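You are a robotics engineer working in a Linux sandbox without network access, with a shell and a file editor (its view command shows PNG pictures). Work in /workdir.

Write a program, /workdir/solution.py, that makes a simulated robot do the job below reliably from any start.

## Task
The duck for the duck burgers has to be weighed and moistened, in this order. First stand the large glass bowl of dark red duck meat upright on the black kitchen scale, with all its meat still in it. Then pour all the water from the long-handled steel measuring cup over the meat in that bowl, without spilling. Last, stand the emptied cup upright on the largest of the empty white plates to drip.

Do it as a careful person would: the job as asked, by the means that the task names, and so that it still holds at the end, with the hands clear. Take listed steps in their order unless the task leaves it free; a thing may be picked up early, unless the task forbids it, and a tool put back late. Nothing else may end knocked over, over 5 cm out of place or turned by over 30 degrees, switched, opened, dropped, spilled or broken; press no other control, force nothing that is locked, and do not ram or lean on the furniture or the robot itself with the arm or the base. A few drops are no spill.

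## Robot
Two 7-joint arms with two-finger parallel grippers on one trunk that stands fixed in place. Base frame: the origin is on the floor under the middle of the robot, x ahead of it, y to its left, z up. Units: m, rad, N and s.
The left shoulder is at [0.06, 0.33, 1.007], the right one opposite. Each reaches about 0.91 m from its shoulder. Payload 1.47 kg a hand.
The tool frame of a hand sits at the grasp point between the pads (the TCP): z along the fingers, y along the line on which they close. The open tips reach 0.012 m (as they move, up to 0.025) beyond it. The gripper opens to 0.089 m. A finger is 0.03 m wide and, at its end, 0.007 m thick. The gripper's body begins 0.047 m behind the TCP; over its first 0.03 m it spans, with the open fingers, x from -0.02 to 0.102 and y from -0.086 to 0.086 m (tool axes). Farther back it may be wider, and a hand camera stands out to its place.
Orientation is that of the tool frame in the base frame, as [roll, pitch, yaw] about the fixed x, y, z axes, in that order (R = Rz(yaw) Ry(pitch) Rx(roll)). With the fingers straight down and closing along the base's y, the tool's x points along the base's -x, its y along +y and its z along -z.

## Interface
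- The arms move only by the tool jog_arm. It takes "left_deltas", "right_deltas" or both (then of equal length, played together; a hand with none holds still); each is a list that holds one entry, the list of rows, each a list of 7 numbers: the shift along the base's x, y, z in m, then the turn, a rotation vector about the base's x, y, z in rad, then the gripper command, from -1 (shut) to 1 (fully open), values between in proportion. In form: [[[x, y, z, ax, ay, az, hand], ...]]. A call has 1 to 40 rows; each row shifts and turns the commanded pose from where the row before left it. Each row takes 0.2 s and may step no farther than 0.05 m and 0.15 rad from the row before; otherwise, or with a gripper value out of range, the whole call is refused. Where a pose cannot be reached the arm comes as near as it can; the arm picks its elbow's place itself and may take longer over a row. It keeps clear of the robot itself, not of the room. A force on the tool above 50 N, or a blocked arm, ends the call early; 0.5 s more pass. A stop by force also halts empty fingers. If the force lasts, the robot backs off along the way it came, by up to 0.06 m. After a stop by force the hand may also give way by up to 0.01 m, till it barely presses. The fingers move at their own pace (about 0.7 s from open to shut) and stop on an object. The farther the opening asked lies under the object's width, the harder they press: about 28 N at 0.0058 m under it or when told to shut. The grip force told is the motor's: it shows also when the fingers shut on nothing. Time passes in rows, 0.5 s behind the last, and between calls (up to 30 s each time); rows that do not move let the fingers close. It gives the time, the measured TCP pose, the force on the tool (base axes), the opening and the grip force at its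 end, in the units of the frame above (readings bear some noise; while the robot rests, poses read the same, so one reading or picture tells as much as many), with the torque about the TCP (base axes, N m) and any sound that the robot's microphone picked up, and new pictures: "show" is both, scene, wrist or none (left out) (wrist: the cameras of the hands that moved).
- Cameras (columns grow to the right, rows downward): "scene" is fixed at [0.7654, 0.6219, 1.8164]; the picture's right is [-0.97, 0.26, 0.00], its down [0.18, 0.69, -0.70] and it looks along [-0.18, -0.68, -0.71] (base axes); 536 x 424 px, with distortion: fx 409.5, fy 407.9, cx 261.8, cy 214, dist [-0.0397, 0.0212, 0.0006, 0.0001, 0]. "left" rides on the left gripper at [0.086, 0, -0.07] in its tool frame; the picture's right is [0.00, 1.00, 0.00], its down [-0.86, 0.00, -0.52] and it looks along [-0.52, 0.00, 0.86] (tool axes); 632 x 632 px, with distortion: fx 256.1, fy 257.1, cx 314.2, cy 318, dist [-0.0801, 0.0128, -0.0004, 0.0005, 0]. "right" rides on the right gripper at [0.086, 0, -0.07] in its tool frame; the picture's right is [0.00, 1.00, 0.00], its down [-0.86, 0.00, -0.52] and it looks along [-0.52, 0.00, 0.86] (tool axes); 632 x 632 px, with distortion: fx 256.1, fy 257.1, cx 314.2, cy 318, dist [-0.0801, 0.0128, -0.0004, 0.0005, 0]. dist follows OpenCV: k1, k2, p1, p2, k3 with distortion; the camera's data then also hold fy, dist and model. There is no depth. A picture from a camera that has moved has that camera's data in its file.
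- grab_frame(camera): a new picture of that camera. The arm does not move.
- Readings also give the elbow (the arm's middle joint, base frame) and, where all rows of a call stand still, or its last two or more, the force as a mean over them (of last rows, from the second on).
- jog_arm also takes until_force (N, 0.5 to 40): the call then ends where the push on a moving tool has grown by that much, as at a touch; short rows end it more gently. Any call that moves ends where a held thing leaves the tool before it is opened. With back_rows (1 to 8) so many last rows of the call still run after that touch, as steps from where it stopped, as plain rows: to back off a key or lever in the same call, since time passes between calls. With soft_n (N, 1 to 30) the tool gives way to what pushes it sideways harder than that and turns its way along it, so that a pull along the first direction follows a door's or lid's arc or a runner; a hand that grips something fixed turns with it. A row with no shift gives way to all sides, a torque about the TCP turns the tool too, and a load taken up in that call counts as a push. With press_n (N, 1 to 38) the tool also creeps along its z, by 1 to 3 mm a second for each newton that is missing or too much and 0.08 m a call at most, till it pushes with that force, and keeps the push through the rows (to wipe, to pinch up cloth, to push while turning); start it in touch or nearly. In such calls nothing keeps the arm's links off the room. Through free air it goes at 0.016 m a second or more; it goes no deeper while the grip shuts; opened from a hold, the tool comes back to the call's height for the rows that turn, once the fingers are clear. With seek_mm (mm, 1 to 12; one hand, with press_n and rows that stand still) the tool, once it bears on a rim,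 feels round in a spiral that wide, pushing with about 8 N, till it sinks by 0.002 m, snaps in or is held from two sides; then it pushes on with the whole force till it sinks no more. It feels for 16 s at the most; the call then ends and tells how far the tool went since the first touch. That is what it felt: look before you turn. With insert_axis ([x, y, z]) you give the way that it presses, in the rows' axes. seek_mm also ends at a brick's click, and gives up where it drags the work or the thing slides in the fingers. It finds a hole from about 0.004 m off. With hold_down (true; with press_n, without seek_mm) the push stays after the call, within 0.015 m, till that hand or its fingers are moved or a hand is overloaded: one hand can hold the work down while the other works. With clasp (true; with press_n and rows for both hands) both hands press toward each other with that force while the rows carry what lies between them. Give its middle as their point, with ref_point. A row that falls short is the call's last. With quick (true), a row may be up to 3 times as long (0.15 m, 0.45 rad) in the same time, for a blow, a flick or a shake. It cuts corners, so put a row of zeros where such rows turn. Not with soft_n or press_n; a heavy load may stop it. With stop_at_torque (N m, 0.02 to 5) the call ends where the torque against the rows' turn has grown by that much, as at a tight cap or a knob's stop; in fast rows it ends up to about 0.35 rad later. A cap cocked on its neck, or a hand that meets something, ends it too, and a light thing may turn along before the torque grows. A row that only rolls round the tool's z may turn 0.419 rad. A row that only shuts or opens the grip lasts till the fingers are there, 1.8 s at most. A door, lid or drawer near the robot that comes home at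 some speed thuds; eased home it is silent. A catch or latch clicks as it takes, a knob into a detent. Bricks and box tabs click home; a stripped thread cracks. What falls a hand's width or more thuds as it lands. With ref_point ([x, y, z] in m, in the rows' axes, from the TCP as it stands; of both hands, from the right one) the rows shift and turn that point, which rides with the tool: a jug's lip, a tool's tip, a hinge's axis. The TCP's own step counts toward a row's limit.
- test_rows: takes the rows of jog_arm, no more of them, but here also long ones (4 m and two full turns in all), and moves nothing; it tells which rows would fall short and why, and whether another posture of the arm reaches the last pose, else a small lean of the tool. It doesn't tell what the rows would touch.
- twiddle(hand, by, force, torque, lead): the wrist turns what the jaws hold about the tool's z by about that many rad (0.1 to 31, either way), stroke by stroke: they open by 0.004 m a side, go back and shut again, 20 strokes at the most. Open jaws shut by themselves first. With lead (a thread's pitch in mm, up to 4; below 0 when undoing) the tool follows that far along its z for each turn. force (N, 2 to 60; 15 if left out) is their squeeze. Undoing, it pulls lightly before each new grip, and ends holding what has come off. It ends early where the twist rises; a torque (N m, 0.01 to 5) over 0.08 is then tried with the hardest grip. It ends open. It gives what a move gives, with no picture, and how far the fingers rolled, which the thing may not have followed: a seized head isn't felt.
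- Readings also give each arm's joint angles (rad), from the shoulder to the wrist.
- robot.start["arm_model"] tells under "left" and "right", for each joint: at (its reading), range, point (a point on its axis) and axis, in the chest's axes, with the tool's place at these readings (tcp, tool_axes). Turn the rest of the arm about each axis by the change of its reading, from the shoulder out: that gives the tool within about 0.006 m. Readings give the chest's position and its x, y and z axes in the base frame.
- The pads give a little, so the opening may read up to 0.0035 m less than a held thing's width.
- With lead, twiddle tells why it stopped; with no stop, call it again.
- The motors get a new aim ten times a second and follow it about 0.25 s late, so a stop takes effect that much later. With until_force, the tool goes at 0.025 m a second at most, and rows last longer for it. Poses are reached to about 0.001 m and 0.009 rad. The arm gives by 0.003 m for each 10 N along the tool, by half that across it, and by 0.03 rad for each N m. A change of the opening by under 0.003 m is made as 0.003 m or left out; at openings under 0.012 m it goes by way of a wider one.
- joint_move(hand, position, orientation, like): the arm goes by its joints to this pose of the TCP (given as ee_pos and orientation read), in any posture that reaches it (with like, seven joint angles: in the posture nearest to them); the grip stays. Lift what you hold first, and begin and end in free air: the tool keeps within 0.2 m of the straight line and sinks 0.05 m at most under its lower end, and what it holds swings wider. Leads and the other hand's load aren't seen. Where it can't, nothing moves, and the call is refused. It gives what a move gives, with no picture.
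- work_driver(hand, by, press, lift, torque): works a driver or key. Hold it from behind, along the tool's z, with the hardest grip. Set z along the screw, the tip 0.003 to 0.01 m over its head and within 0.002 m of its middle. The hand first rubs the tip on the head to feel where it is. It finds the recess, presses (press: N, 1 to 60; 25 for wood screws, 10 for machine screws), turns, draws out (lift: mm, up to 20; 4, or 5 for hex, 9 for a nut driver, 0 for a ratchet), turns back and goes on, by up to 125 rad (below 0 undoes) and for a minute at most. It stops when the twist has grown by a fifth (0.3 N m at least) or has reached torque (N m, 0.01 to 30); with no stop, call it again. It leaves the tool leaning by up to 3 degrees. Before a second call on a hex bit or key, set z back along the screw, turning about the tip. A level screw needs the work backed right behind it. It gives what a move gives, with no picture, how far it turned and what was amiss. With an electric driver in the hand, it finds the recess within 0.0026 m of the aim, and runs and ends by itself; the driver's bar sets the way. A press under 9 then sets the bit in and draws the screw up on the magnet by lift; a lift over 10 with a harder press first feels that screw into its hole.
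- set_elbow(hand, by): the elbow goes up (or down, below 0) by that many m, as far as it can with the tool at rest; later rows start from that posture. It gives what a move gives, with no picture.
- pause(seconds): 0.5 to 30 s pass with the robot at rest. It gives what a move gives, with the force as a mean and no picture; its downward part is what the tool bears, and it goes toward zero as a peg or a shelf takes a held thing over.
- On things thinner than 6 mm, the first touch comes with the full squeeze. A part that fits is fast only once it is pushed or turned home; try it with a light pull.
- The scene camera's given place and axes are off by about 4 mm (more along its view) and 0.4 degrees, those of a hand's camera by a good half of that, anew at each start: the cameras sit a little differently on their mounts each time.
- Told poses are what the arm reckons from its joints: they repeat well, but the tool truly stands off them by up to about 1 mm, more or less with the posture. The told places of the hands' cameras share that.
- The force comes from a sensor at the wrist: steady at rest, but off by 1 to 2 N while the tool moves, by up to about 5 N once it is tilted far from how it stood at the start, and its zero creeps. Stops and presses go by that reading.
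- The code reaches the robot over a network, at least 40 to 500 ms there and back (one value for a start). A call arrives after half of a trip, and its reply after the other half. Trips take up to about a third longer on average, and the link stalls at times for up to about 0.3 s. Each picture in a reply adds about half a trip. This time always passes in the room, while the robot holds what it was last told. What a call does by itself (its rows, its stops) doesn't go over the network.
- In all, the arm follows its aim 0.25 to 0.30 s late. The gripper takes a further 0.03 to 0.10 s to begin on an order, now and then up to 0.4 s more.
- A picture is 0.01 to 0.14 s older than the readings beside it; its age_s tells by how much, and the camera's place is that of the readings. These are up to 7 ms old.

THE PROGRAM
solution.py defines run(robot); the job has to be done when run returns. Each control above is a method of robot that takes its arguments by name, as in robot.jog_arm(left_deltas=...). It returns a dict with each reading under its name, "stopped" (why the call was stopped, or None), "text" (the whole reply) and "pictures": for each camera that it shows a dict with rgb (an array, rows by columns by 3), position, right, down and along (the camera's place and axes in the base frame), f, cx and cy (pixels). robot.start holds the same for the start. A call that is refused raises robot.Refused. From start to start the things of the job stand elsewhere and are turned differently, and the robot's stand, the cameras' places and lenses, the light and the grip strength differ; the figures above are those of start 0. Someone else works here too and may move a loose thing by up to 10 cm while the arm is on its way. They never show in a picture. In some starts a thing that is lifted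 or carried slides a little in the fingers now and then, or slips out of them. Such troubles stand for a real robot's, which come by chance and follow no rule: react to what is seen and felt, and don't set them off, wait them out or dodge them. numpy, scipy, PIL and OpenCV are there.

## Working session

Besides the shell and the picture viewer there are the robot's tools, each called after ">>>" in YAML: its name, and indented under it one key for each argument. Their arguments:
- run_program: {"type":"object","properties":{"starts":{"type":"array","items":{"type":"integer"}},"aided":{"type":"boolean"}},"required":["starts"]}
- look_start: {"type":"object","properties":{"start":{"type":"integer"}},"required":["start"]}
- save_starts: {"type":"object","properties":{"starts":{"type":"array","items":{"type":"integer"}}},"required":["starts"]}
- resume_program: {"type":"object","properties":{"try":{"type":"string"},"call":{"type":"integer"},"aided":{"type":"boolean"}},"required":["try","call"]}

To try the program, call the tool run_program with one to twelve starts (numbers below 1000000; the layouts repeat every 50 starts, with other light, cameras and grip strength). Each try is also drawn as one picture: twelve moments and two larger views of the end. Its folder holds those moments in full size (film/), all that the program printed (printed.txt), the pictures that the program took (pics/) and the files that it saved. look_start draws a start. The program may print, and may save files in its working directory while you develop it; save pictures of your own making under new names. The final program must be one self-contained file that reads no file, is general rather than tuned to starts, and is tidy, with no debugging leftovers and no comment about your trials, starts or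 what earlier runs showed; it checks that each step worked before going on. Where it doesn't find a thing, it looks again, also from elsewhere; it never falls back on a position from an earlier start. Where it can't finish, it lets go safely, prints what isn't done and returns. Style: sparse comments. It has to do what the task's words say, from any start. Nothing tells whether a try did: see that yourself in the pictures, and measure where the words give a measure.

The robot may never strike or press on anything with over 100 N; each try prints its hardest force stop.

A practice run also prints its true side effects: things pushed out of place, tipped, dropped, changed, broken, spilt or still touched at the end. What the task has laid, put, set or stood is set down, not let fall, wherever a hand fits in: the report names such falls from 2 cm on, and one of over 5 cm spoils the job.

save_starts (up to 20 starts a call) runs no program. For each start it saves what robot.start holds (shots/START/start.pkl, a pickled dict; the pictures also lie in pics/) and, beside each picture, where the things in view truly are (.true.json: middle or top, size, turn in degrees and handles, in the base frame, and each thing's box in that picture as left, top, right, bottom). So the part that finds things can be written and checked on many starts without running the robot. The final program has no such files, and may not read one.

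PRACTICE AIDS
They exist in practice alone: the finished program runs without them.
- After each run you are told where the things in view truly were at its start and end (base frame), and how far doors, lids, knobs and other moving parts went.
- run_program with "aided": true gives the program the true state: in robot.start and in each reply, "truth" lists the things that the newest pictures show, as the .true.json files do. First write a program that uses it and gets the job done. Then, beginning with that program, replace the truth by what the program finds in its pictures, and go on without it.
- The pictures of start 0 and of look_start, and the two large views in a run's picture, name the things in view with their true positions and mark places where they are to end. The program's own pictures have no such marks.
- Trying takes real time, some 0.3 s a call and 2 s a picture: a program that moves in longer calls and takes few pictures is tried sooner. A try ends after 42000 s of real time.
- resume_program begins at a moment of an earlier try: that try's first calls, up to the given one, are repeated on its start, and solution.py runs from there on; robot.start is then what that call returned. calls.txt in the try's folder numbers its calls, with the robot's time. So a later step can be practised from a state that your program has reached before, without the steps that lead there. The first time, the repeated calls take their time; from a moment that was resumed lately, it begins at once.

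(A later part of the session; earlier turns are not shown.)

View /tmp/m.png

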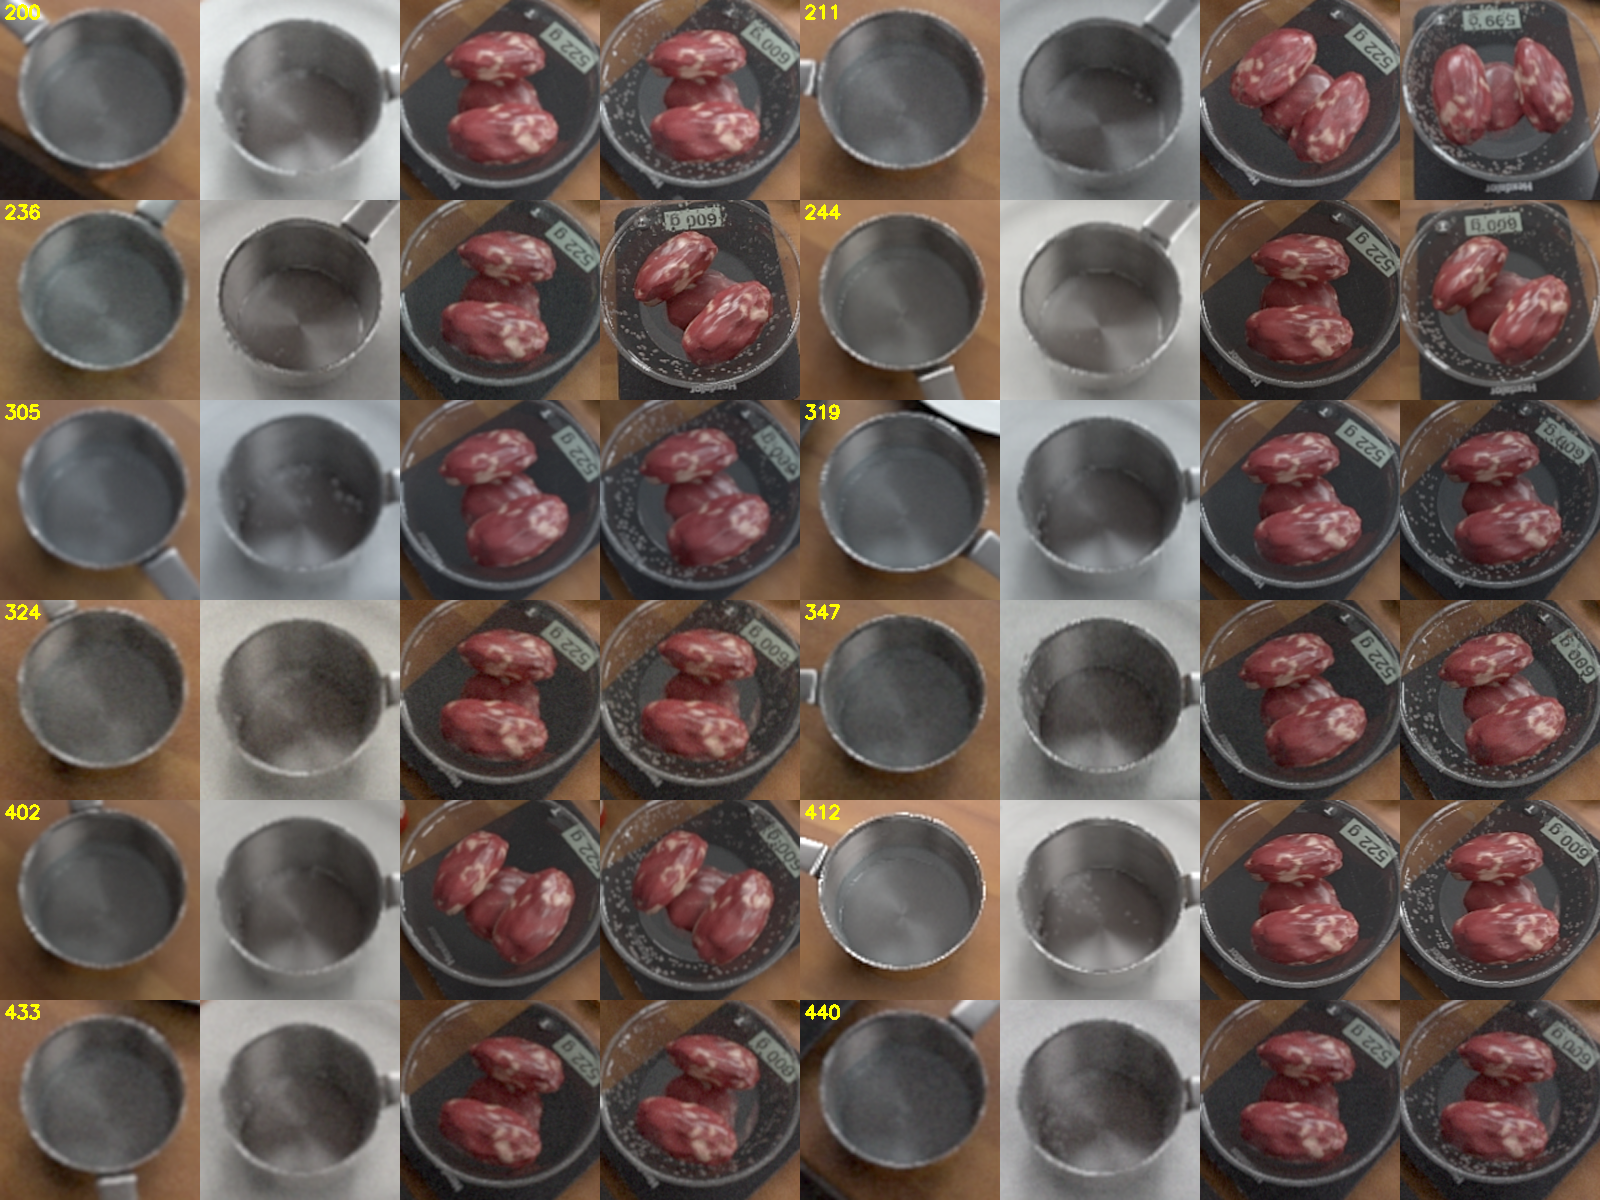

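>>> run_program:
  starts: [501,554,606,657,709,760,813,866,917,968,1022,1073]

```text
start 501: the program ran to its end; ended at 267 s after 153 calls; force stops 0; side effects: none; picture: runs/032_start501/film.png
truly, at the start (base frame, m): large glass bowl middle [0.77, -0.219, 0.968], turned 90.0 degrees; kitchen scale pan top [0.467, 0.265, 0.948], turned 90.0 degrees; measuring cup middle [0.421, 0.014, 0.956], turned -42.0 degrees; side plate top [0.7, 0.11, 0.936], turned 90.0 degrees; half burger wrapper middle [0.536, -0.679, 0.947], its own corners [[0.534, -0.664, 0.934], [0.544, -0.667, 0.936], [0.548, -0.711, 0.93], [0.542, -0.713, 0.93]], 39% lying open; beef burger half middle [0.539, -0.704, 0.948]; beef burger half middle [0.54, -0.738, 0.948]; half burger wrapper middle [0.541, -0.764, 0.946], its own corners [[0.54, -0.782, 0.93], [0.536, -0.778, 0.93], [0.533, -0.729, 0.93], [0.537, -0.728, 0.93]], 41% lying open; tomato ketchup bottle flip lid middle [0.415, 0.44, 1.13], turned to -0.0 degrees (shut 0.0, open 150.0); processor start key middle [0.725, -0.599, 1.044], slid to -0.0 (shut 0.0, open 0.002); processor pulse key middle [0.743, -0.629, 1.044], slid to -0.0 (shut 0.0, open 0.002); processor stop key middle [0.761, -0.659, 1.044], slid to -0.0 (shut 0.0, open 0.002); portion scoop middle [0.629, -0.344, 0.942], turned 97.0 degrees; scoop thumb lever middle [0.594, -0.318, 0.949], turned to -0.0 degrees (shut 0.0, open 12.0); tomato ketchup bottle middle [0.415, 0.44, 1.028], turned 90.0 degrees; kitchen scale middle [0.485, 0.265, 0.939], turned 90.0 degrees
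truly, at the end (base frame, m): large glass bowl middle [0.47, 0.264, 0.986], turned 168.0 degrees; kitchen scale pan top [0.467, 0.265, 0.948], turned 90.0 degrees; measuring cup middle [0.731, 0.079, 0.962], turned -52.0 degrees; side plate top [0.7, 0.11, 0.936], turned 90.0 degrees; tomato ketchup bottle flip lid middle [0.415, 0.44, 1.13], turned to -0.0 degrees (shut 0.0, open 150.0); duck meat piece middle [0.467, 0.229, 0.991]; duck meat piece middle [0.481, 0.297, 0.99]; duck meat piece middle [0.473, 0.264, 0.966]; kitchen scale middle [0.485, 0.265, 0.939], turned 90.0 degrees; tomato ketchup bottle middle [0.415, 0.44, 1.028], turned 90.0 degrees; mild mustard bottle middle [0.41, 0.54, 1.022], turned 90.0 degrees; kitchen scale tare button middle [0.571, 0.32, 0.949], slid to -0.0 (shut 0.0, open 0.002); salt shaker middle [0.41, 0.64, 0.974], turned 90.0 degrees; pepper mill middle [0.41, 0.72, 1.02], turned 90.0 degrees; bun heel middle [0.68, 0.304, 0.938]; side plate middle [0.7, 0.11, 0.94], turned 90.0 degrees
truly, parts that move: tomato ketchup bottle flip lid turns from 0 (shut) to 150 (open) degrees: -0 at the start, -0 to -0 on the way, -0 at the end; processor start key slides from 0 (shut) to 2 (open) mm: -0 at the start, -0 to -0 on the way, -0 at the end; processor pulse key slides from 0 (shut) to 2 (open) mm: -0 at the start, -0 to -0 on the way, -0 at the end; processor stop key slides from 0 (shut) to 2 (open) mm: -0 at the start, -0 to -0 on the way, -0 at the end; scoop thumb lever turns from 0 (shut) to 12 (open) degrees: -0 at the start, -0 to -0 on the way, -0 at the end; kitchen scale tare button slides from 0 (shut) to 2 (open) mm: -0 at the start, -0 to -0 on the way, -0 at the end
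The bowl is on the scale, the water is poured and the cup is on the plate.

start 554: the program ran to its end; ended at 279 s after 156 calls; force stops 0; side effects: none; picture: runs/032_start554/film.png
truly, at the start (base frame, m): large glass bowl middle [0.77, -0.119, 0.968], turned 90.0 degrees; kitchen scale pan top [0.467, 0.365, 0.948], turned 90.0 degrees; measuring cup middle [0.452, 0.136, 0.956], turned -7.0 degrees; side plate top [0.681, 0.07, 0.936], turned 0.0 degrees; half burger wrapper middle [0.536, -0.579, 0.947], its own corners [[0.534, -0.563, 0.934], [0.544, -0.567, 0.936], [0.549, -0.611, 0.93], [0.542, -0.613, 0.93]], 39% lying open; beef burger half middle [0.539, -0.603, 0.948]; beef burger half middle [0.54, -0.638, 0.948]; half burger wrapper middle [0.542, -0.664, 0.946], its own corners [[0.541, -0.682, 0.93], [0.536, -0.678, 0.93], [0.533, -0.628, 0.93], [0.537, -0.628, 0.93]], 41% lying open; tomato ketchup bottle flip lid middle [0.415, 0.54, 1.13], turned to -0.0 degrees (shut 0.0, open 150.0); kitchen scale middle [0.485, 0.365, 0.939], turned 90.0 degrees; processor start key middle [0.726, -0.499, 1.044], slid to -0.0 (shut 0.0, open 0.002); processor pulse key middle [0.744, -0.529, 1.044], slid to -0.0 (shut 0.0, open 0.002); tomato ketchup bottle middle [0.415, 0.54, 1.028], turned 90.0 degrees; processor stop key middle [0.762, -0.559, 1.044], slid to -0.0 (shut 0.0, open 0.002); kitchen scale tare button middle [0.571, 0.42, 0.949], slid to -0.0 (shut 0.0, open 0.002); processor bowl middle [0.823, -0.463, 1.144], turned 90.0 degrees
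truly, at the end (base frame, m): large glass bowl middle [0.464, 0.365, 0.986], turned 174.0 degrees; kitchen scale pan top [0.467, 0.365, 0.948], turned 90.0 degrees; measuring cup middle [0.707, 0.039, 0.962], turned -55.0 degrees; side plate top [0.681, 0.07, 0.936], turned 0.0 degrees; tomato ketchup bottle flip lid middle [0.415, 0.54, 1.13], turned to -0.0 degrees (shut 0.0, open 150.0); duck meat piece middle [0.46, 0.332, 0.991]; duck meat piece middle [0.469, 0.4, 0.989]; duck meat piece middle [0.463, 0.365, 0.966]; kitchen scale middle [0.485, 0.365, 0.939], turned 90.0 degrees; tomato ketchup bottle middle [0.415, 0.54, 1.028], turned 90.0 degrees; kitchen scale tare button middle [0.571, 0.42, 0.949], slid to -0.0 (shut 0.0, open 0.002); mild mustard bottle middle [0.41, 0.64, 1.022], turned 90.0 degrees; bun heel middle [0.68, 0.404, 0.938]; salt shaker middle [0.41, 0.74, 0.974], turned 90.0 degrees; side plate middle [0.681, 0.07, 0.94], turned 0.0 degrees
truly, parts that move: tomato ketchup bottle flip lid turns from 0 (shut) to 150 (open) degrees: -0 at the start, -0 to -0 on the way, -0 at the end; processor start key slides from 0 (shut) to 2 (open) mm: -0 at the start, -0 to -0 on the way, -0 at the end; processor pulse key slides from 0 (shut) to 2 (open) mm: -0 at the start, -0 to -0 on the way, -0 at the end; processor stop key slides from 0 (shut) to 2 (open) mm: -0 at the start, -0 to -0 on the way, -0 at the end; kitchen scale tare button slides from 0 (shut) to 2 (open) mm: -0 at the start, -0 to -0 on the way, -0 at the end; scoop thumb lever turns from 0 (shut) to 12 (open) degrees: -0 at the start, -0 to -0 on the way, -0 at the end
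The bowl is on the scale, the water is poured and the cup is on the plate.

start 606: the program ran to its end; ended at 333 s after 155 calls; force stops 0; side effects: none; picture: runs/032_start606/film.png
truly, at the start (base frame, m): large glass bowl middle [0.92, -0.269, 0.968], turned 90.0 degrees; kitchen scale pan top [0.617, 0.215, 0.948], turned 90.0 degrees; measuring cup middle [0.591, -0.008, 0.956], turned -17.0 degrees; side plate top [0.809, -0.063, 0.936], turned -84.0 degrees; tomato ketchup bottle flip lid middle [0.565, 0.39, 1.13], turned to -0.0 degrees (shut 0.0, open 150.0)
truly, at the end (base frame, m): large glass bowl middle [0.619, 0.215, 0.986], turned 143.0 degrees; kitchen scale pan top [0.617, 0.215, 0.948], turned 90.0 degrees; measuring cup middle [0.829, -0.103, 0.962], turned -68.0 degrees; side plate top [0.809, -0.063, 0.936], turned -84.0 degrees; duck meat piece middle [0.598, 0.188, 0.991]; tomato ketchup bottle flip lid middle [0.565, 0.39, 1.13], turned to -0.0 degrees (shut 0.0, open 150.0); duck meat piece middle [0.641, 0.241, 0.989]; duck meat piece middle [0.618, 0.215, 0.966]; kitchen scale middle [0.635, 0.215, 0.939], turned 90.0 degrees; tomato ketchup bottle middle [0.565, 0.39, 1.028], turned 90.0 degrees; kitchen scale tare button middle [0.721, 0.27, 0.949], slid to -0.0 (shut 0.0, open 0.002); mild mustard bottle middle [0.56, 0.49, 1.022], turned 90.0 degrees; pepper mill middle [0.56, 0.67, 1.02], turned 90.0 degrees; salt shaker middle [0.56, 0.59, 0.974], turned 90.0 degrees; bun heel middle [0.83, 0.255, 0.938]; side plate middle [0.809, -0.063, 0.94], turned -84.0 degrees
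truly, parts that move: tomato ketchup bottle flip lid turns from 0 (shut) to 150 (open) degrees: -0 at the start, -0 to -0 on the way, -0 at the end; scoop thumb lever turns from 0 (shut) to 12 (open) degrees: -0 at the start, -0 to -0 on the way, -0 at the end; kitchen scale tare button slides from 0 (shut) to 2 (open) mm: -0 at the start, -0 to -0 on the way, -0 at the end
The bowl is on the scale, the water is poured and the cup is on the plate.

start 657: the program ran to its end; ended at 336 s after 173 calls; force stops 0; side effects: none; picture: runs/032_start657/film.png
truly, at the start (base frame, m): large glass bowl middle [0.92, -0.269, 0.968], turned 90.0 degrees; kitchen scale pan top [0.617, 0.215, 0.948], turned 90.0 degrees; measuring cup middle [0.555, -0.016, 0.956], turned 77.0 degrees; side plate top [0.852, -0.051, 0.936], turned -98.0 degrees; glass herb bowl middle [0.635, -0.25, 0.958], turned 90.0 degrees; tomato ketchup bottle flip lid middle [0.565, 0.39, 1.13], turned to -0.0 degrees (shut 0.0, open 150.0)
truly, at the end (base frame, m): large glass bowl middle [0.62, 0.218, 0.986], turned 143.0 degrees; kitchen scale pan top [0.617, 0.215, 0.948], turned 90.0 degrees; measuring cup middle [0.885, -0.07, 0.962], turned -28.0 degrees; side plate top [0.852, -0.051, 0.936], turned -98.0 degrees; duck meat piece middle [0.599, 0.191, 0.991]; tomato ketchup bottle flip lid middle [0.565, 0.39, 1.13], turned to -0.0 degrees (shut 0.0, open 150.0); duck meat piece middle [0.642, 0.244, 0.989]; duck meat piece middle [0.619, 0.218, 0.966]; kitchen scale middle [0.635, 0.215, 0.939], turned 90.0 degrees; tomato ketchup bottle middle [0.565, 0.39, 1.028], turned 90.0 degrees; kitchen scale tare button middle [0.721, 0.27, 0.949], slid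 to -0.0 (shut 0.0, open 0.002); mild mustard bottle middle [0.56, 0.49, 1.022], turned 90.0 degrees; pepper mill middle [0.56, 0.67, 1.02], turned 90.0 degrees; salt shaker middle [0.56, 0.59, 0.974], turned 90.0 degrees; bun heel middle [0.83, 0.255, 0.938]
truly, parts that move: tomato ketchup bottle flip lid turns from 0 (shut) to 150 (open) degrees: -0 at the start, -0 to -0 on the way, -0 at the end; scoop thumb lever turns from 0 (shut) to 12 (open) degrees: -0 at the start, -0 to -0 on the way, -0 at the end; kitchen scale tare button slides from 0 (shut) to 2 (open) mm: -0 at the start, -0 to -0 on the way, -0 at the end
The bowl is on the scale, the water is poured and the cup is on the plate.

start 709: the program ran to its end; ended at 281 s after 147 calls; force stops 0; side effects: none; picture: runs/032_start709/film.png
truly, at the start (base frame, m): large glass bowl middle [0.92, -0.269, 0.968], turned 90.0 degrees; kitchen scale pan top [0.617, 0.215, 0.948], turned 90.0 degrees; measuring cup middle [0.594, -0.023, 0.956], turned -165.0 degrees; side plate top [0.837, -0.036, 0.936], turned 2.0 degrees; tomato ketchup bottle flip lid middle [0.565, 0.39, 1.13], turned to -0.0 degrees (shut 0.0, open 150.0); tomato ketchup bottle middle [0.565, 0.39, 1.028], turned 90.0 degrees; kitchen scale middle [0.635, 0.215, 0.939], turned 90.0 degrees
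truly, at the end (base frame, m): large glass bowl middle [0.618, 0.221, 0.986], turned 142.0 degrees; kitchen scale pan top [0.617, 0.215, 0.948], turned 90.0 degrees; measuring cup middle [0.856, -0.071, 0.962], turned -68.0 degrees; side plate top [0.837, -0.036, 0.936], turned 1.0 degrees; tomato ketchup bottle flip lid middle [0.565, 0.39, 1.13], turned to -0.0 degrees (shut 0.0, open 150.0); duck meat piece middle [0.596, 0.195, 0.991]; duck meat piece middle [0.64, 0.247, 0.989]; duck meat piece middle [0.617, 0.222, 0.966]; kitchen scale middle [0.635, 0.215, 0.939], turned 90.0 degrees; tomato ketchup bottle middle [0.565, 0.39, 1.028], turned 90.0 degrees; kitchen scale tare button middle [0.721, 0.27, 0.949], slid to -0.0 (shut 0.0, open 0.002); mild mustard bottle middle [0.56, 0.49, 1.022], turned 90.0 degrees; pepper mill middle [0.56, 0.67, 1.02], turned 90.0 degrees; bun heel middle [0.83, 0.254, 0.938]; salt shaker middle [0.56, 0.59, 0.974], turned 90.0 degrees
truly, parts that move: tomato ketchup bottle flip lid turns from 0 (shut) to 150 (open) degrees: -0 at the start, -0 to -0 on the way, -0 at the end; scoop thumb lever turns from 0 (shut) to 12 (open) degrees: -0 at the start, -0 to -0 on the way, -0 at the end; kitchen scale tare button slides from 0 (shut) to 2 (open) mm: -0 at the start, -0 to -0 on the way, -0 at the end
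The bowl is on the scale, the water is poured and the cup is on the plate.

start 760: the program ran to its end; ended at 317 s after 176 calls; force stops 0; side effects: none; picture: runs/032_start760/film.png
truly, at the start (base frame, m): large glass bowl middle [0.92, -0.319, 0.968], turned 90.0 degrees; kitchen scale pan top [0.617, 0.165, 0.948], turned 90.0 degrees; measuring cup middle [0.594, -0.002, 0.956], turned 18.0 degrees; side plate top [0.829, -0.105, 0.936], turned 180.0 degrees; tomato ketchup bottle flip lid middle [0.565, 0.34, 1.13], turned to -0.0 degrees (shut 0.0, open 150.0)
truly, at the end (base frame, m): large glass bowl middle [0.618, 0.17, 0.986], turned 144.0 degrees; kitchen scale pan top [0.617, 0.165, 0.948], turned 90.0 degrees; measuring cup middle [0.847, -0.142, 0.962], turned -71.0 degrees; side plate top [0.829, -0.105, 0.936], turned 180.0 degrees; duck meat piece middle [0.597, 0.142, 0.991]; tomato ketchup bottle flip lid middle [0.565, 0.34, 1.13], turned to -0.0 degrees (shut 0.0, open 150.0); duck meat piece middle [0.639, 0.196, 0.989]; duck meat piece middle [0.617, 0.17, 0.966]; kitchen scale middle [0.635, 0.165, 0.939], turned 90.0 degrees; tomato ketchup bottle middle [0.565, 0.34, 1.028], turned 90.0 degrees; kitchen scale tare button middle [0.721, 0.22, 0.949], slid to -0.0 (shut 0.0, open 0.002); mild mustard bottle middle [0.56, 0.44, 1.022], turned 90.0 degrees; pepper mill middle [0.56, 0.62, 1.02], turned 90.0 degrees; salt shaker middle [0.56, 0.54, 0.974], turned 90.0 degrees; bun heel middle [0.83, 0.205, 0.938]
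truly, parts that move: tomato ketchup bottle flip lid turns from 0 (shut) to 150 (open) degrees: -0 at the start, -0 to -0 on the way, -0 at the end; scoop thumb lever turns from 0 (shut) to 12 (open) degrees: -0 at the start, -0 to -0 on the way, -0 at the end; kitchen scale tare button slides from 0 (shut) to 2 (open) mm: -0 at the start, -0 to -0 on the way, -0 at the end
The bowl is on the scale, the water is poured and the cup is on the plate.

start 813: the program ran to its end; ended at 289 s after 142 calls; force stops 0; side effects: none; picture: runs/032_start813/film.png
truly, at the start (base frame, m): large glass bowl middle [0.92, -0.269, 0.968], turned 90.0 degrees; kitchen scale pan top [0.617, 0.215, 0.948], turned 90.0 degrees; measuring cup middle [0.607, -0.079, 0.956], turned 75.0 degrees; side plate top [0.82, -0.011, 0.936], turned -15.0 degrees; tomato ketchup bottle flip lid middle [0.565, 0.39, 1.13], turned to -0.0 degrees (shut 0.0, open 150.0)
truly, at the end (base frame, m): large glass bowl middle [0.618, 0.218, 0.986], turned 126.0 degrees; kitchen scale pan top [0.617, 0.215, 0.948], turned 90.0 degrees; measuring cup middle [0.84, -0.049, 0.962], turned -66.0 degrees; side plate top [0.82, -0.011, 0.936], turned -15.0 degrees; duck meat piece middle [0.59, 0.198, 0.991]; tomato ketchup bottle flip lid middle [0.565, 0.39, 1.13], turned to -0.0 degrees (shut 0.0, open 150.0); duck meat piece middle [0.647, 0.236, 0.989]; duck meat piece middle [0.617, 0.218, 0.966]; kitchen scale middle [0.635, 0.215, 0.939], turned 90.0 degrees; tomato ketchup bottle middle [0.565, 0.39, 1.028], turned 90.0 degrees; kitchen scale tare button middle [0.721, 0.27, 0.949], slid to -0.0 (shut 0.0, open 0.002); mild mustard bottle middle [0.56,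 0.49, 1.022], turned 90.0 degrees; pepper mill middle [0.56, 0.67, 1.02], turned 90.0 degrees; salt shaker middle [0.56, 0.59, 0.974], turned 90.0 degrees; bun heel middle [0.83, 0.255, 0.938]; side plate middle [0.82, -0.011, 0.94], turned -15.0 degrees
truly, parts that move: tomato ketchup bottle flip lid turns from 0 (shut) to 150 (open) degrees: -0 at the start, -0 to -0 on the way, -0 at the end; scoop thumb lever turns from 0 (shut) to 12 (open) degrees: -0 at the start, -0 to -0 on the way, -0 at the end; kitchen scale tare button slides from 0 (shut) to 2 (open) mm: -0 at the start, -0 to -0 on the way, -0 at the end
The bowl is on the scale, the water is poured and the cup is on the plate.

start 866: the program ran to its end; ended at 216 s after 119 calls; force stops 0; side effects: none; picture: runs/032_start866/film.png
truly, at the start (base frame, m): large glass bowl middle [0.92, -0.219, 0.968], turned 90.0 degrees; kitchen scale pan top [0.617, 0.265, 0.948], turned 90.0 degrees; measuring cup middle [0.58, 0.074, 0.956], turned -78.0 degrees; side plate top [0.783, 0.054, 0.936], turned 1.0 degrees; tomato ketchup bottle flip lid middle [0.565, 0.44, 1.13], turned to -0.0 degrees (shut 0.0, open 150.0); tomato ketchup bottle middle [0.565, 0.44, 1.028], turned 90.0 degrees; kitchen scale middle [0.635, 0.265, 0.939], turned 90.0 degrees
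truly, at the end (base frame, m): large glass bowl middle [0.617, 0.269, 0.986], turned 130.0 degrees; kitchen scale pan top [0.617, 0.265, 0.948], turned 90.0 degrees; measuring cup middle [0.807, 0.02, 0.962], turned -61.0 degrees; side plate top [0.783, 0.054, 0.936], turned 1.0 degrees; duck meat piece middle [0.59, 0.248, 0.991]; tomato ketchup bottle flip lid middle [0.565, 0.44, 1.13], turned to -0.0 degrees (shut 0.0, open 150.0); duck meat piece middle [0.644, 0.29, 0.989]; duck meat piece middle [0.616, 0.269, 0.966]; kitchen scale middle [0.635, 0.265, 0.939], turned 90.0 degrees; tomato ketchup bottle middle [0.565, 0.44, 1.028], turned 90.0 degrees; kitchen scale tare button middle [0.721, 0.32, 0.949], slid to -0.0 (shut 0.0, open 0.002); mild mustard bottle middle [0.56, 0.54, 1.022], turned 90.0 degrees; side plate middle [0.783, 0.054, 0.94], turned 1.0 degrees; bun heel middle [0.83, 0.304, 0.938]; salt shaker middle [0.56, 0.64, 0.974], turned 90.0 degrees; pepper mill middle [0.56, 0.72, 1.02], turned 90.0 degrees
truly, parts that move: tomato ketchup bottle flip lid turns from 0 (shut) to 150 (open) degrees: -0 at the start, -0 to -0 on the way, -0 at the end; scoop thumb lever turns from 0 (shut) to 12 (open) degrees: -0 at the start, -0 to -0 on the way, -0 at the end; kitchen scale tare button slides from 0 (shut) to 2 (open) mm: -0 at the start, -0 to -0 on the way, -0 at the end
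The bowl is on the scale, the water is poured and the cup is on the plate.

start 917: the program ran to its end; ended at 328 s after 156 calls; force stops 0; side effects: none; picture: runs/032_start917/film.png
truly, at the start (base frame, m): large glass bowl middle [0.92, -0.269, 0.968], turned 90.0 degrees; kitchen scale pan top [0.617, 0.215, 0.948], turned 90.0 degrees; measuring cup middle [0.57, -0.017, 0.956], turned 48.0 degrees; side plate top [0.83, 0.006, 0.936], turned 83.0 degrees; tomato ketchup bottle flip lid middle [0.565, 0.39, 1.13], turned to -0.0 degrees (shut 0.0, open 150.0)
truly, at the end (base frame, m): large glass bowl middle [0.621, 0.218, 0.986], turned 142.0 degrees; kitchen scale pan top [0.617, 0.215, 0.948], turned 90.0 degrees; measuring cup middle [0.853, -0.029, 0.962], turned -63.0 degrees; side plate top [0.83, 0.006, 0.936], turned 83.0 degrees; duck meat piece middle [0.6, 0.191, 0.991]; tomato ketchup bottle flip lid middle [0.565, 0.39, 1.13], turned to -0.0 degrees (shut 0.0, open 150.0); duck meat piece middle [0.643, 0.244, 0.989]; duck meat piece middle [0.62, 0.218, 0.966]; kitchen scale middle [0.635, 0.215, 0.939], turned 90.0 degrees; tomato ketchup bottle middle [0.565, 0.39, 1.028], turned 90.0 degrees; kitchen scale tare button middle [0.721, 0.27, 0.949], slid to -0.0 (shut 0.0, open 0.002); mild mustard bottle middle [0.56, 0.49, 1.022], turned 90.0 degrees; pepper mill middle [0.56, 0.67, 1.02], turned 90.0 degrees; salt shaker middle [0.56, 0.59, 0.974], turned 90.0 degrees; bun heel middle [0.83, 0.255, 0.938]; side plate middle [0.83, 0.006, 0.94], turned 83.0 degrees
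truly, parts that move: tomato ketchup bottle flip lid turns from 0 (shut) to 150 (open) degrees: -0 at the start, -0 to -0 on the way, -0 at the end; scoop thumb lever turns from 0 (shut) to 12 (open) degrees: -0 at the start, -0 to -0 on the way, -0 at the end; kitchen scale tare button slides from 0 (shut) to 2 (open) mm: -0 at the start, -0 to -0 on the way, -0 at the end
The bowl is on the scale, the water is poured and the cup is on the plate.

start 968: the program ran to its end; ended at 216 s after 130 calls; force stops 0; side effects: none; picture: runs/032_start968/film.png
truly, at the start (base frame, m): large glass bowl middle [0.92, -0.319, 0.968], turned 90.0 degrees; kitchen scale pan top [0.617, 0.165, 0.948], turned 90.0 degrees; measuring cup middle [0.548, -0.124, 0.956], turned -104.0 degrees; side plate top [0.795, -0.077, 0.936], turned 96.0 degrees; tomato ketchup bottle flip lid middle [0.565, 0.34, 1.13], turned to -0.0 degrees (shut 0.0, open 150.0); tomato ketchup bottle middle [0.565, 0.34, 1.028], turned 90.0 degrees
truly, at the end (base frame, m): large glass bowl middle [0.62, 0.164, 0.986], turned 144.0 degrees; kitchen scale pan top [0.617, 0.165, 0.948], turned 90.0 degrees; measuring cup middle [0.815, -0.118, 0.962], turned -69.0 degrees; side plate top [0.795, -0.077, 0.936], turned 96.0 degrees; duck meat piece middle [0.6, 0.136, 0.991]; tomato ketchup bottle flip lid middle [0.565, 0.34, 1.13], turned to -0.0 degrees (shut 0.0, open 150.0); duck meat piece middle [0.642, 0.191, 0.989]; duck meat piece middle [0.62, 0.164, 0.966]; kitchen scale middle [0.635, 0.165, 0.939], turned 90.0 degrees; tomato ketchup bottle middle [0.565, 0.34, 1.028], turned 90.0 degrees; kitchen scale tare button middle [0.721, 0.22, 0.949],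 slid to -0.0 (shut 0.0, open 0.002); mild mustard bottle middle [0.56, 0.44, 1.022], turned 90.0 degrees; pepper mill middle [0.56, 0.62, 1.02], turned 90.0 degrees; salt shaker middle [0.56, 0.54, 0.974], turned 90.0 degrees; bun heel middle [0.83, 0.204, 0.938]; side plate middle [0.795, -0.077, 0.94], turned 96.0 degrees
truly, parts that move: tomato ketchup bottle flip lid turns from 0 (shut) to 150 (open) degrees: -0 at the start, -0 to -0 on the way, -0 at the end; scoop thumb lever turns from 0 (shut) to 12 (open) degrees: -0 at the start, -0 to -0 on the way, -0 at the end; kitchen scale tare button slides from 0 (shut) to 2 (open) mm: -0 at the start, -0 to -0 on the way, -0 at the end
The bowl is on the scale, the water is poured and the cup is on the plate.

start 1022: the program ran to its end; ended at 241 s after 142 calls; force stops 0; side effects: none; picture: runs/032_start1022/film.png
truly, at the start (base frame, m): large glass bowl middle [0.92, -0.319, 0.968], turned 90.0 degrees; kitchen scale pan top [0.617, 0.165, 0.948], turned 90.0 degrees; measuring cup middle [0.621, -0.031, 0.956], turned -119.0 degrees; side plate top [0.85, 0.01, 0.936], turned 90.0 degrees; tomato ketchup bottle flip lid middle [0.565, 0.34, 1.13], turned to -0.0 degrees (shut 0.0, open 150.0); tomato ketchup bottle middle [0.565, 0.34, 1.028], turned 90.0 degrees; kitchen scale middle [0.635, 0.165, 0.939], turned 90.0 degrees; mild mustard bottle middle [0.56, 0.44, 1.022], turned 90.0 degrees
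truly, at the end (base frame, m): large glass bowl middle [0.617, 0.167, 0.986], turned 145.0 degrees; kitchen scale pan top [0.617, 0.165, 0.948], turned 90.0 degrees; measuring cup middle [0.871, -0.026, 0.962], turned -64.0 degrees; side plate top [0.85, 0.01, 0.936], turned 90.0 degrees; duck meat piece middle [0.597, 0.139, 0.991]; tomato ketchup bottle flip lid middle [0.565, 0.34, 1.13], turned to -0.0 degrees (shut 0.0, open 150.0); duck meat piece middle [0.639, 0.194, 0.989]; duck meat piece middle [0.616, 0.167, 0.966]; kitchen scale middle [0.635, 0.165, 0.939], turned 90.0 degrees; tomato ketchup bottle middle [0.565, 0.34, 1.028], turned 90.0 degrees; kitchen scale tare button middle [0.721, 0.22, 0.949], slid to -0.0 (shut 0.0, open 0.002); mild mustard bottle middle [0.56, 0.44, 1.022], turned 90.0 degrees; pepper mill middle [0.56, 0.62, 1.02], turned 90.0 degrees; salt shaker middle [0.56, 0.54, 0.974], turned 90.0 degrees; bun heel middle [0.83, 0.205, 0.938]; side plate middle [0.85, 0.01, 0.94], turned 90.0 degrees
truly, parts that move: tomato ketchup bottle flip lid turns from 0 (shut) to 150 (open) degrees: -0 at the start, -0 to -0 on the way, -0 at the end; scoop thumb lever turns from 0 (shut) to 12 (open) degrees: -0 at the start, -0 to -0 on the way, -0 at the end; kitchen scale tare button slides from 0 (shut) to 2 (open) mm: -0 at the start, -0 to -0 on the way, -0 at the end
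The bowl is on the scale, the water is poured and the cup is on the plate.

start 1073: the program ran to its end; ended at 203 s after 124 calls; force stops 0; side effects: none; picture: runs/032_start1073/film.png
truly, at the start (base frame, m): large glass bowl middle [0.92, -0.319, 0.968], turned 90.0 degrees; kitchen scale pan top [0.617, 0.165, 0.948], turned 90.0 degrees; measuring cup middle [0.563, -0.134, 0.956], turned -108.0 degrees; side plate top [0.802, -0.109, 0.936], turned 178.0 degrees; tomato ketchup bottle flip lid middle [0.565, 0.34, 1.13], turned to -0.0 degrees (shut 0.0, open 150.0); tomato ketchup bottle middle [0.565, 0.34, 1.028], turned 90.0 degrees
truly, at the end (base frame, m): large glass bowl middle [0.621, 0.166, 0.986], turned 141.0 degrees; kitchen scale pan top [0.617, 0.165, 0.948], turned 90.0 degrees; measuring cup middle [0.821, -0.149, 0.962], turned -70.0 degrees; side plate top [0.802, -0.109, 0.936], turned 178.0 degrees; duck meat piece middle [0.6, 0.139, 0.991]; tomato ketchup bottle flip lid middle [0.565, 0.34, 1.13], turned to -0.0 degrees (shut 0.0, open 150.0); duck meat piece middle [0.644, 0.192, 0.989]; duck meat piece middle [0.62, 0.166, 0.966]; kitchen scale middle [0.635, 0.165, 0.939], turned 90.0 degrees; tomato ketchup bottle middle [0.565, 0.34, 1.028], turned 90.0 degrees; kitchen scale tare button middle [0.721, 0.22, 0.949], slid to -0.0 (shut 0.0, open 0.002); mild mustard bottle middle [0.56, 0.44, 1.022], turned 90.0 degrees; pepper mill middle [0.56, 0.62, 1.02], turned 90.0 degrees; salt shaker middle [0.56, 0.54, 0.974], turned 90.0 degrees; bun heel middle [0.83, 0.205, 0.938]; side plate middle [0.802, -0.109, 0.94], turned 178.0 degrees
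truly, parts that move: tomato ketchup bottle flip lid turns from 0 (shut) to 150 (open) degrees: -0 at the start, -0 to -0 on the way, -0 at the end; scoop thumb lever turns from 0 (shut) to 12 (open) degrees: -0 at the start, -0 to -0 on the way, -0 at the end; kitchen scale tare button slides from 0 (shut) to 2 (open) mm: -0 at the start, -0 to -0 on the way, -0 at the end
The bowl is on the scale, the water is poured and the cup is on the plate.
```

```bash
cd /workdir && python3 dev/check.py runs/032_* && python3 -c "
import cv2;m=cv2.imread('/tmp/m.png');cv2.imwrite('/tmp/m.png',cv2.resize(m,None,fx=.85,fy=.85,interpolation=cv2.INTER_AREA))"
```

```text
(no output)
```

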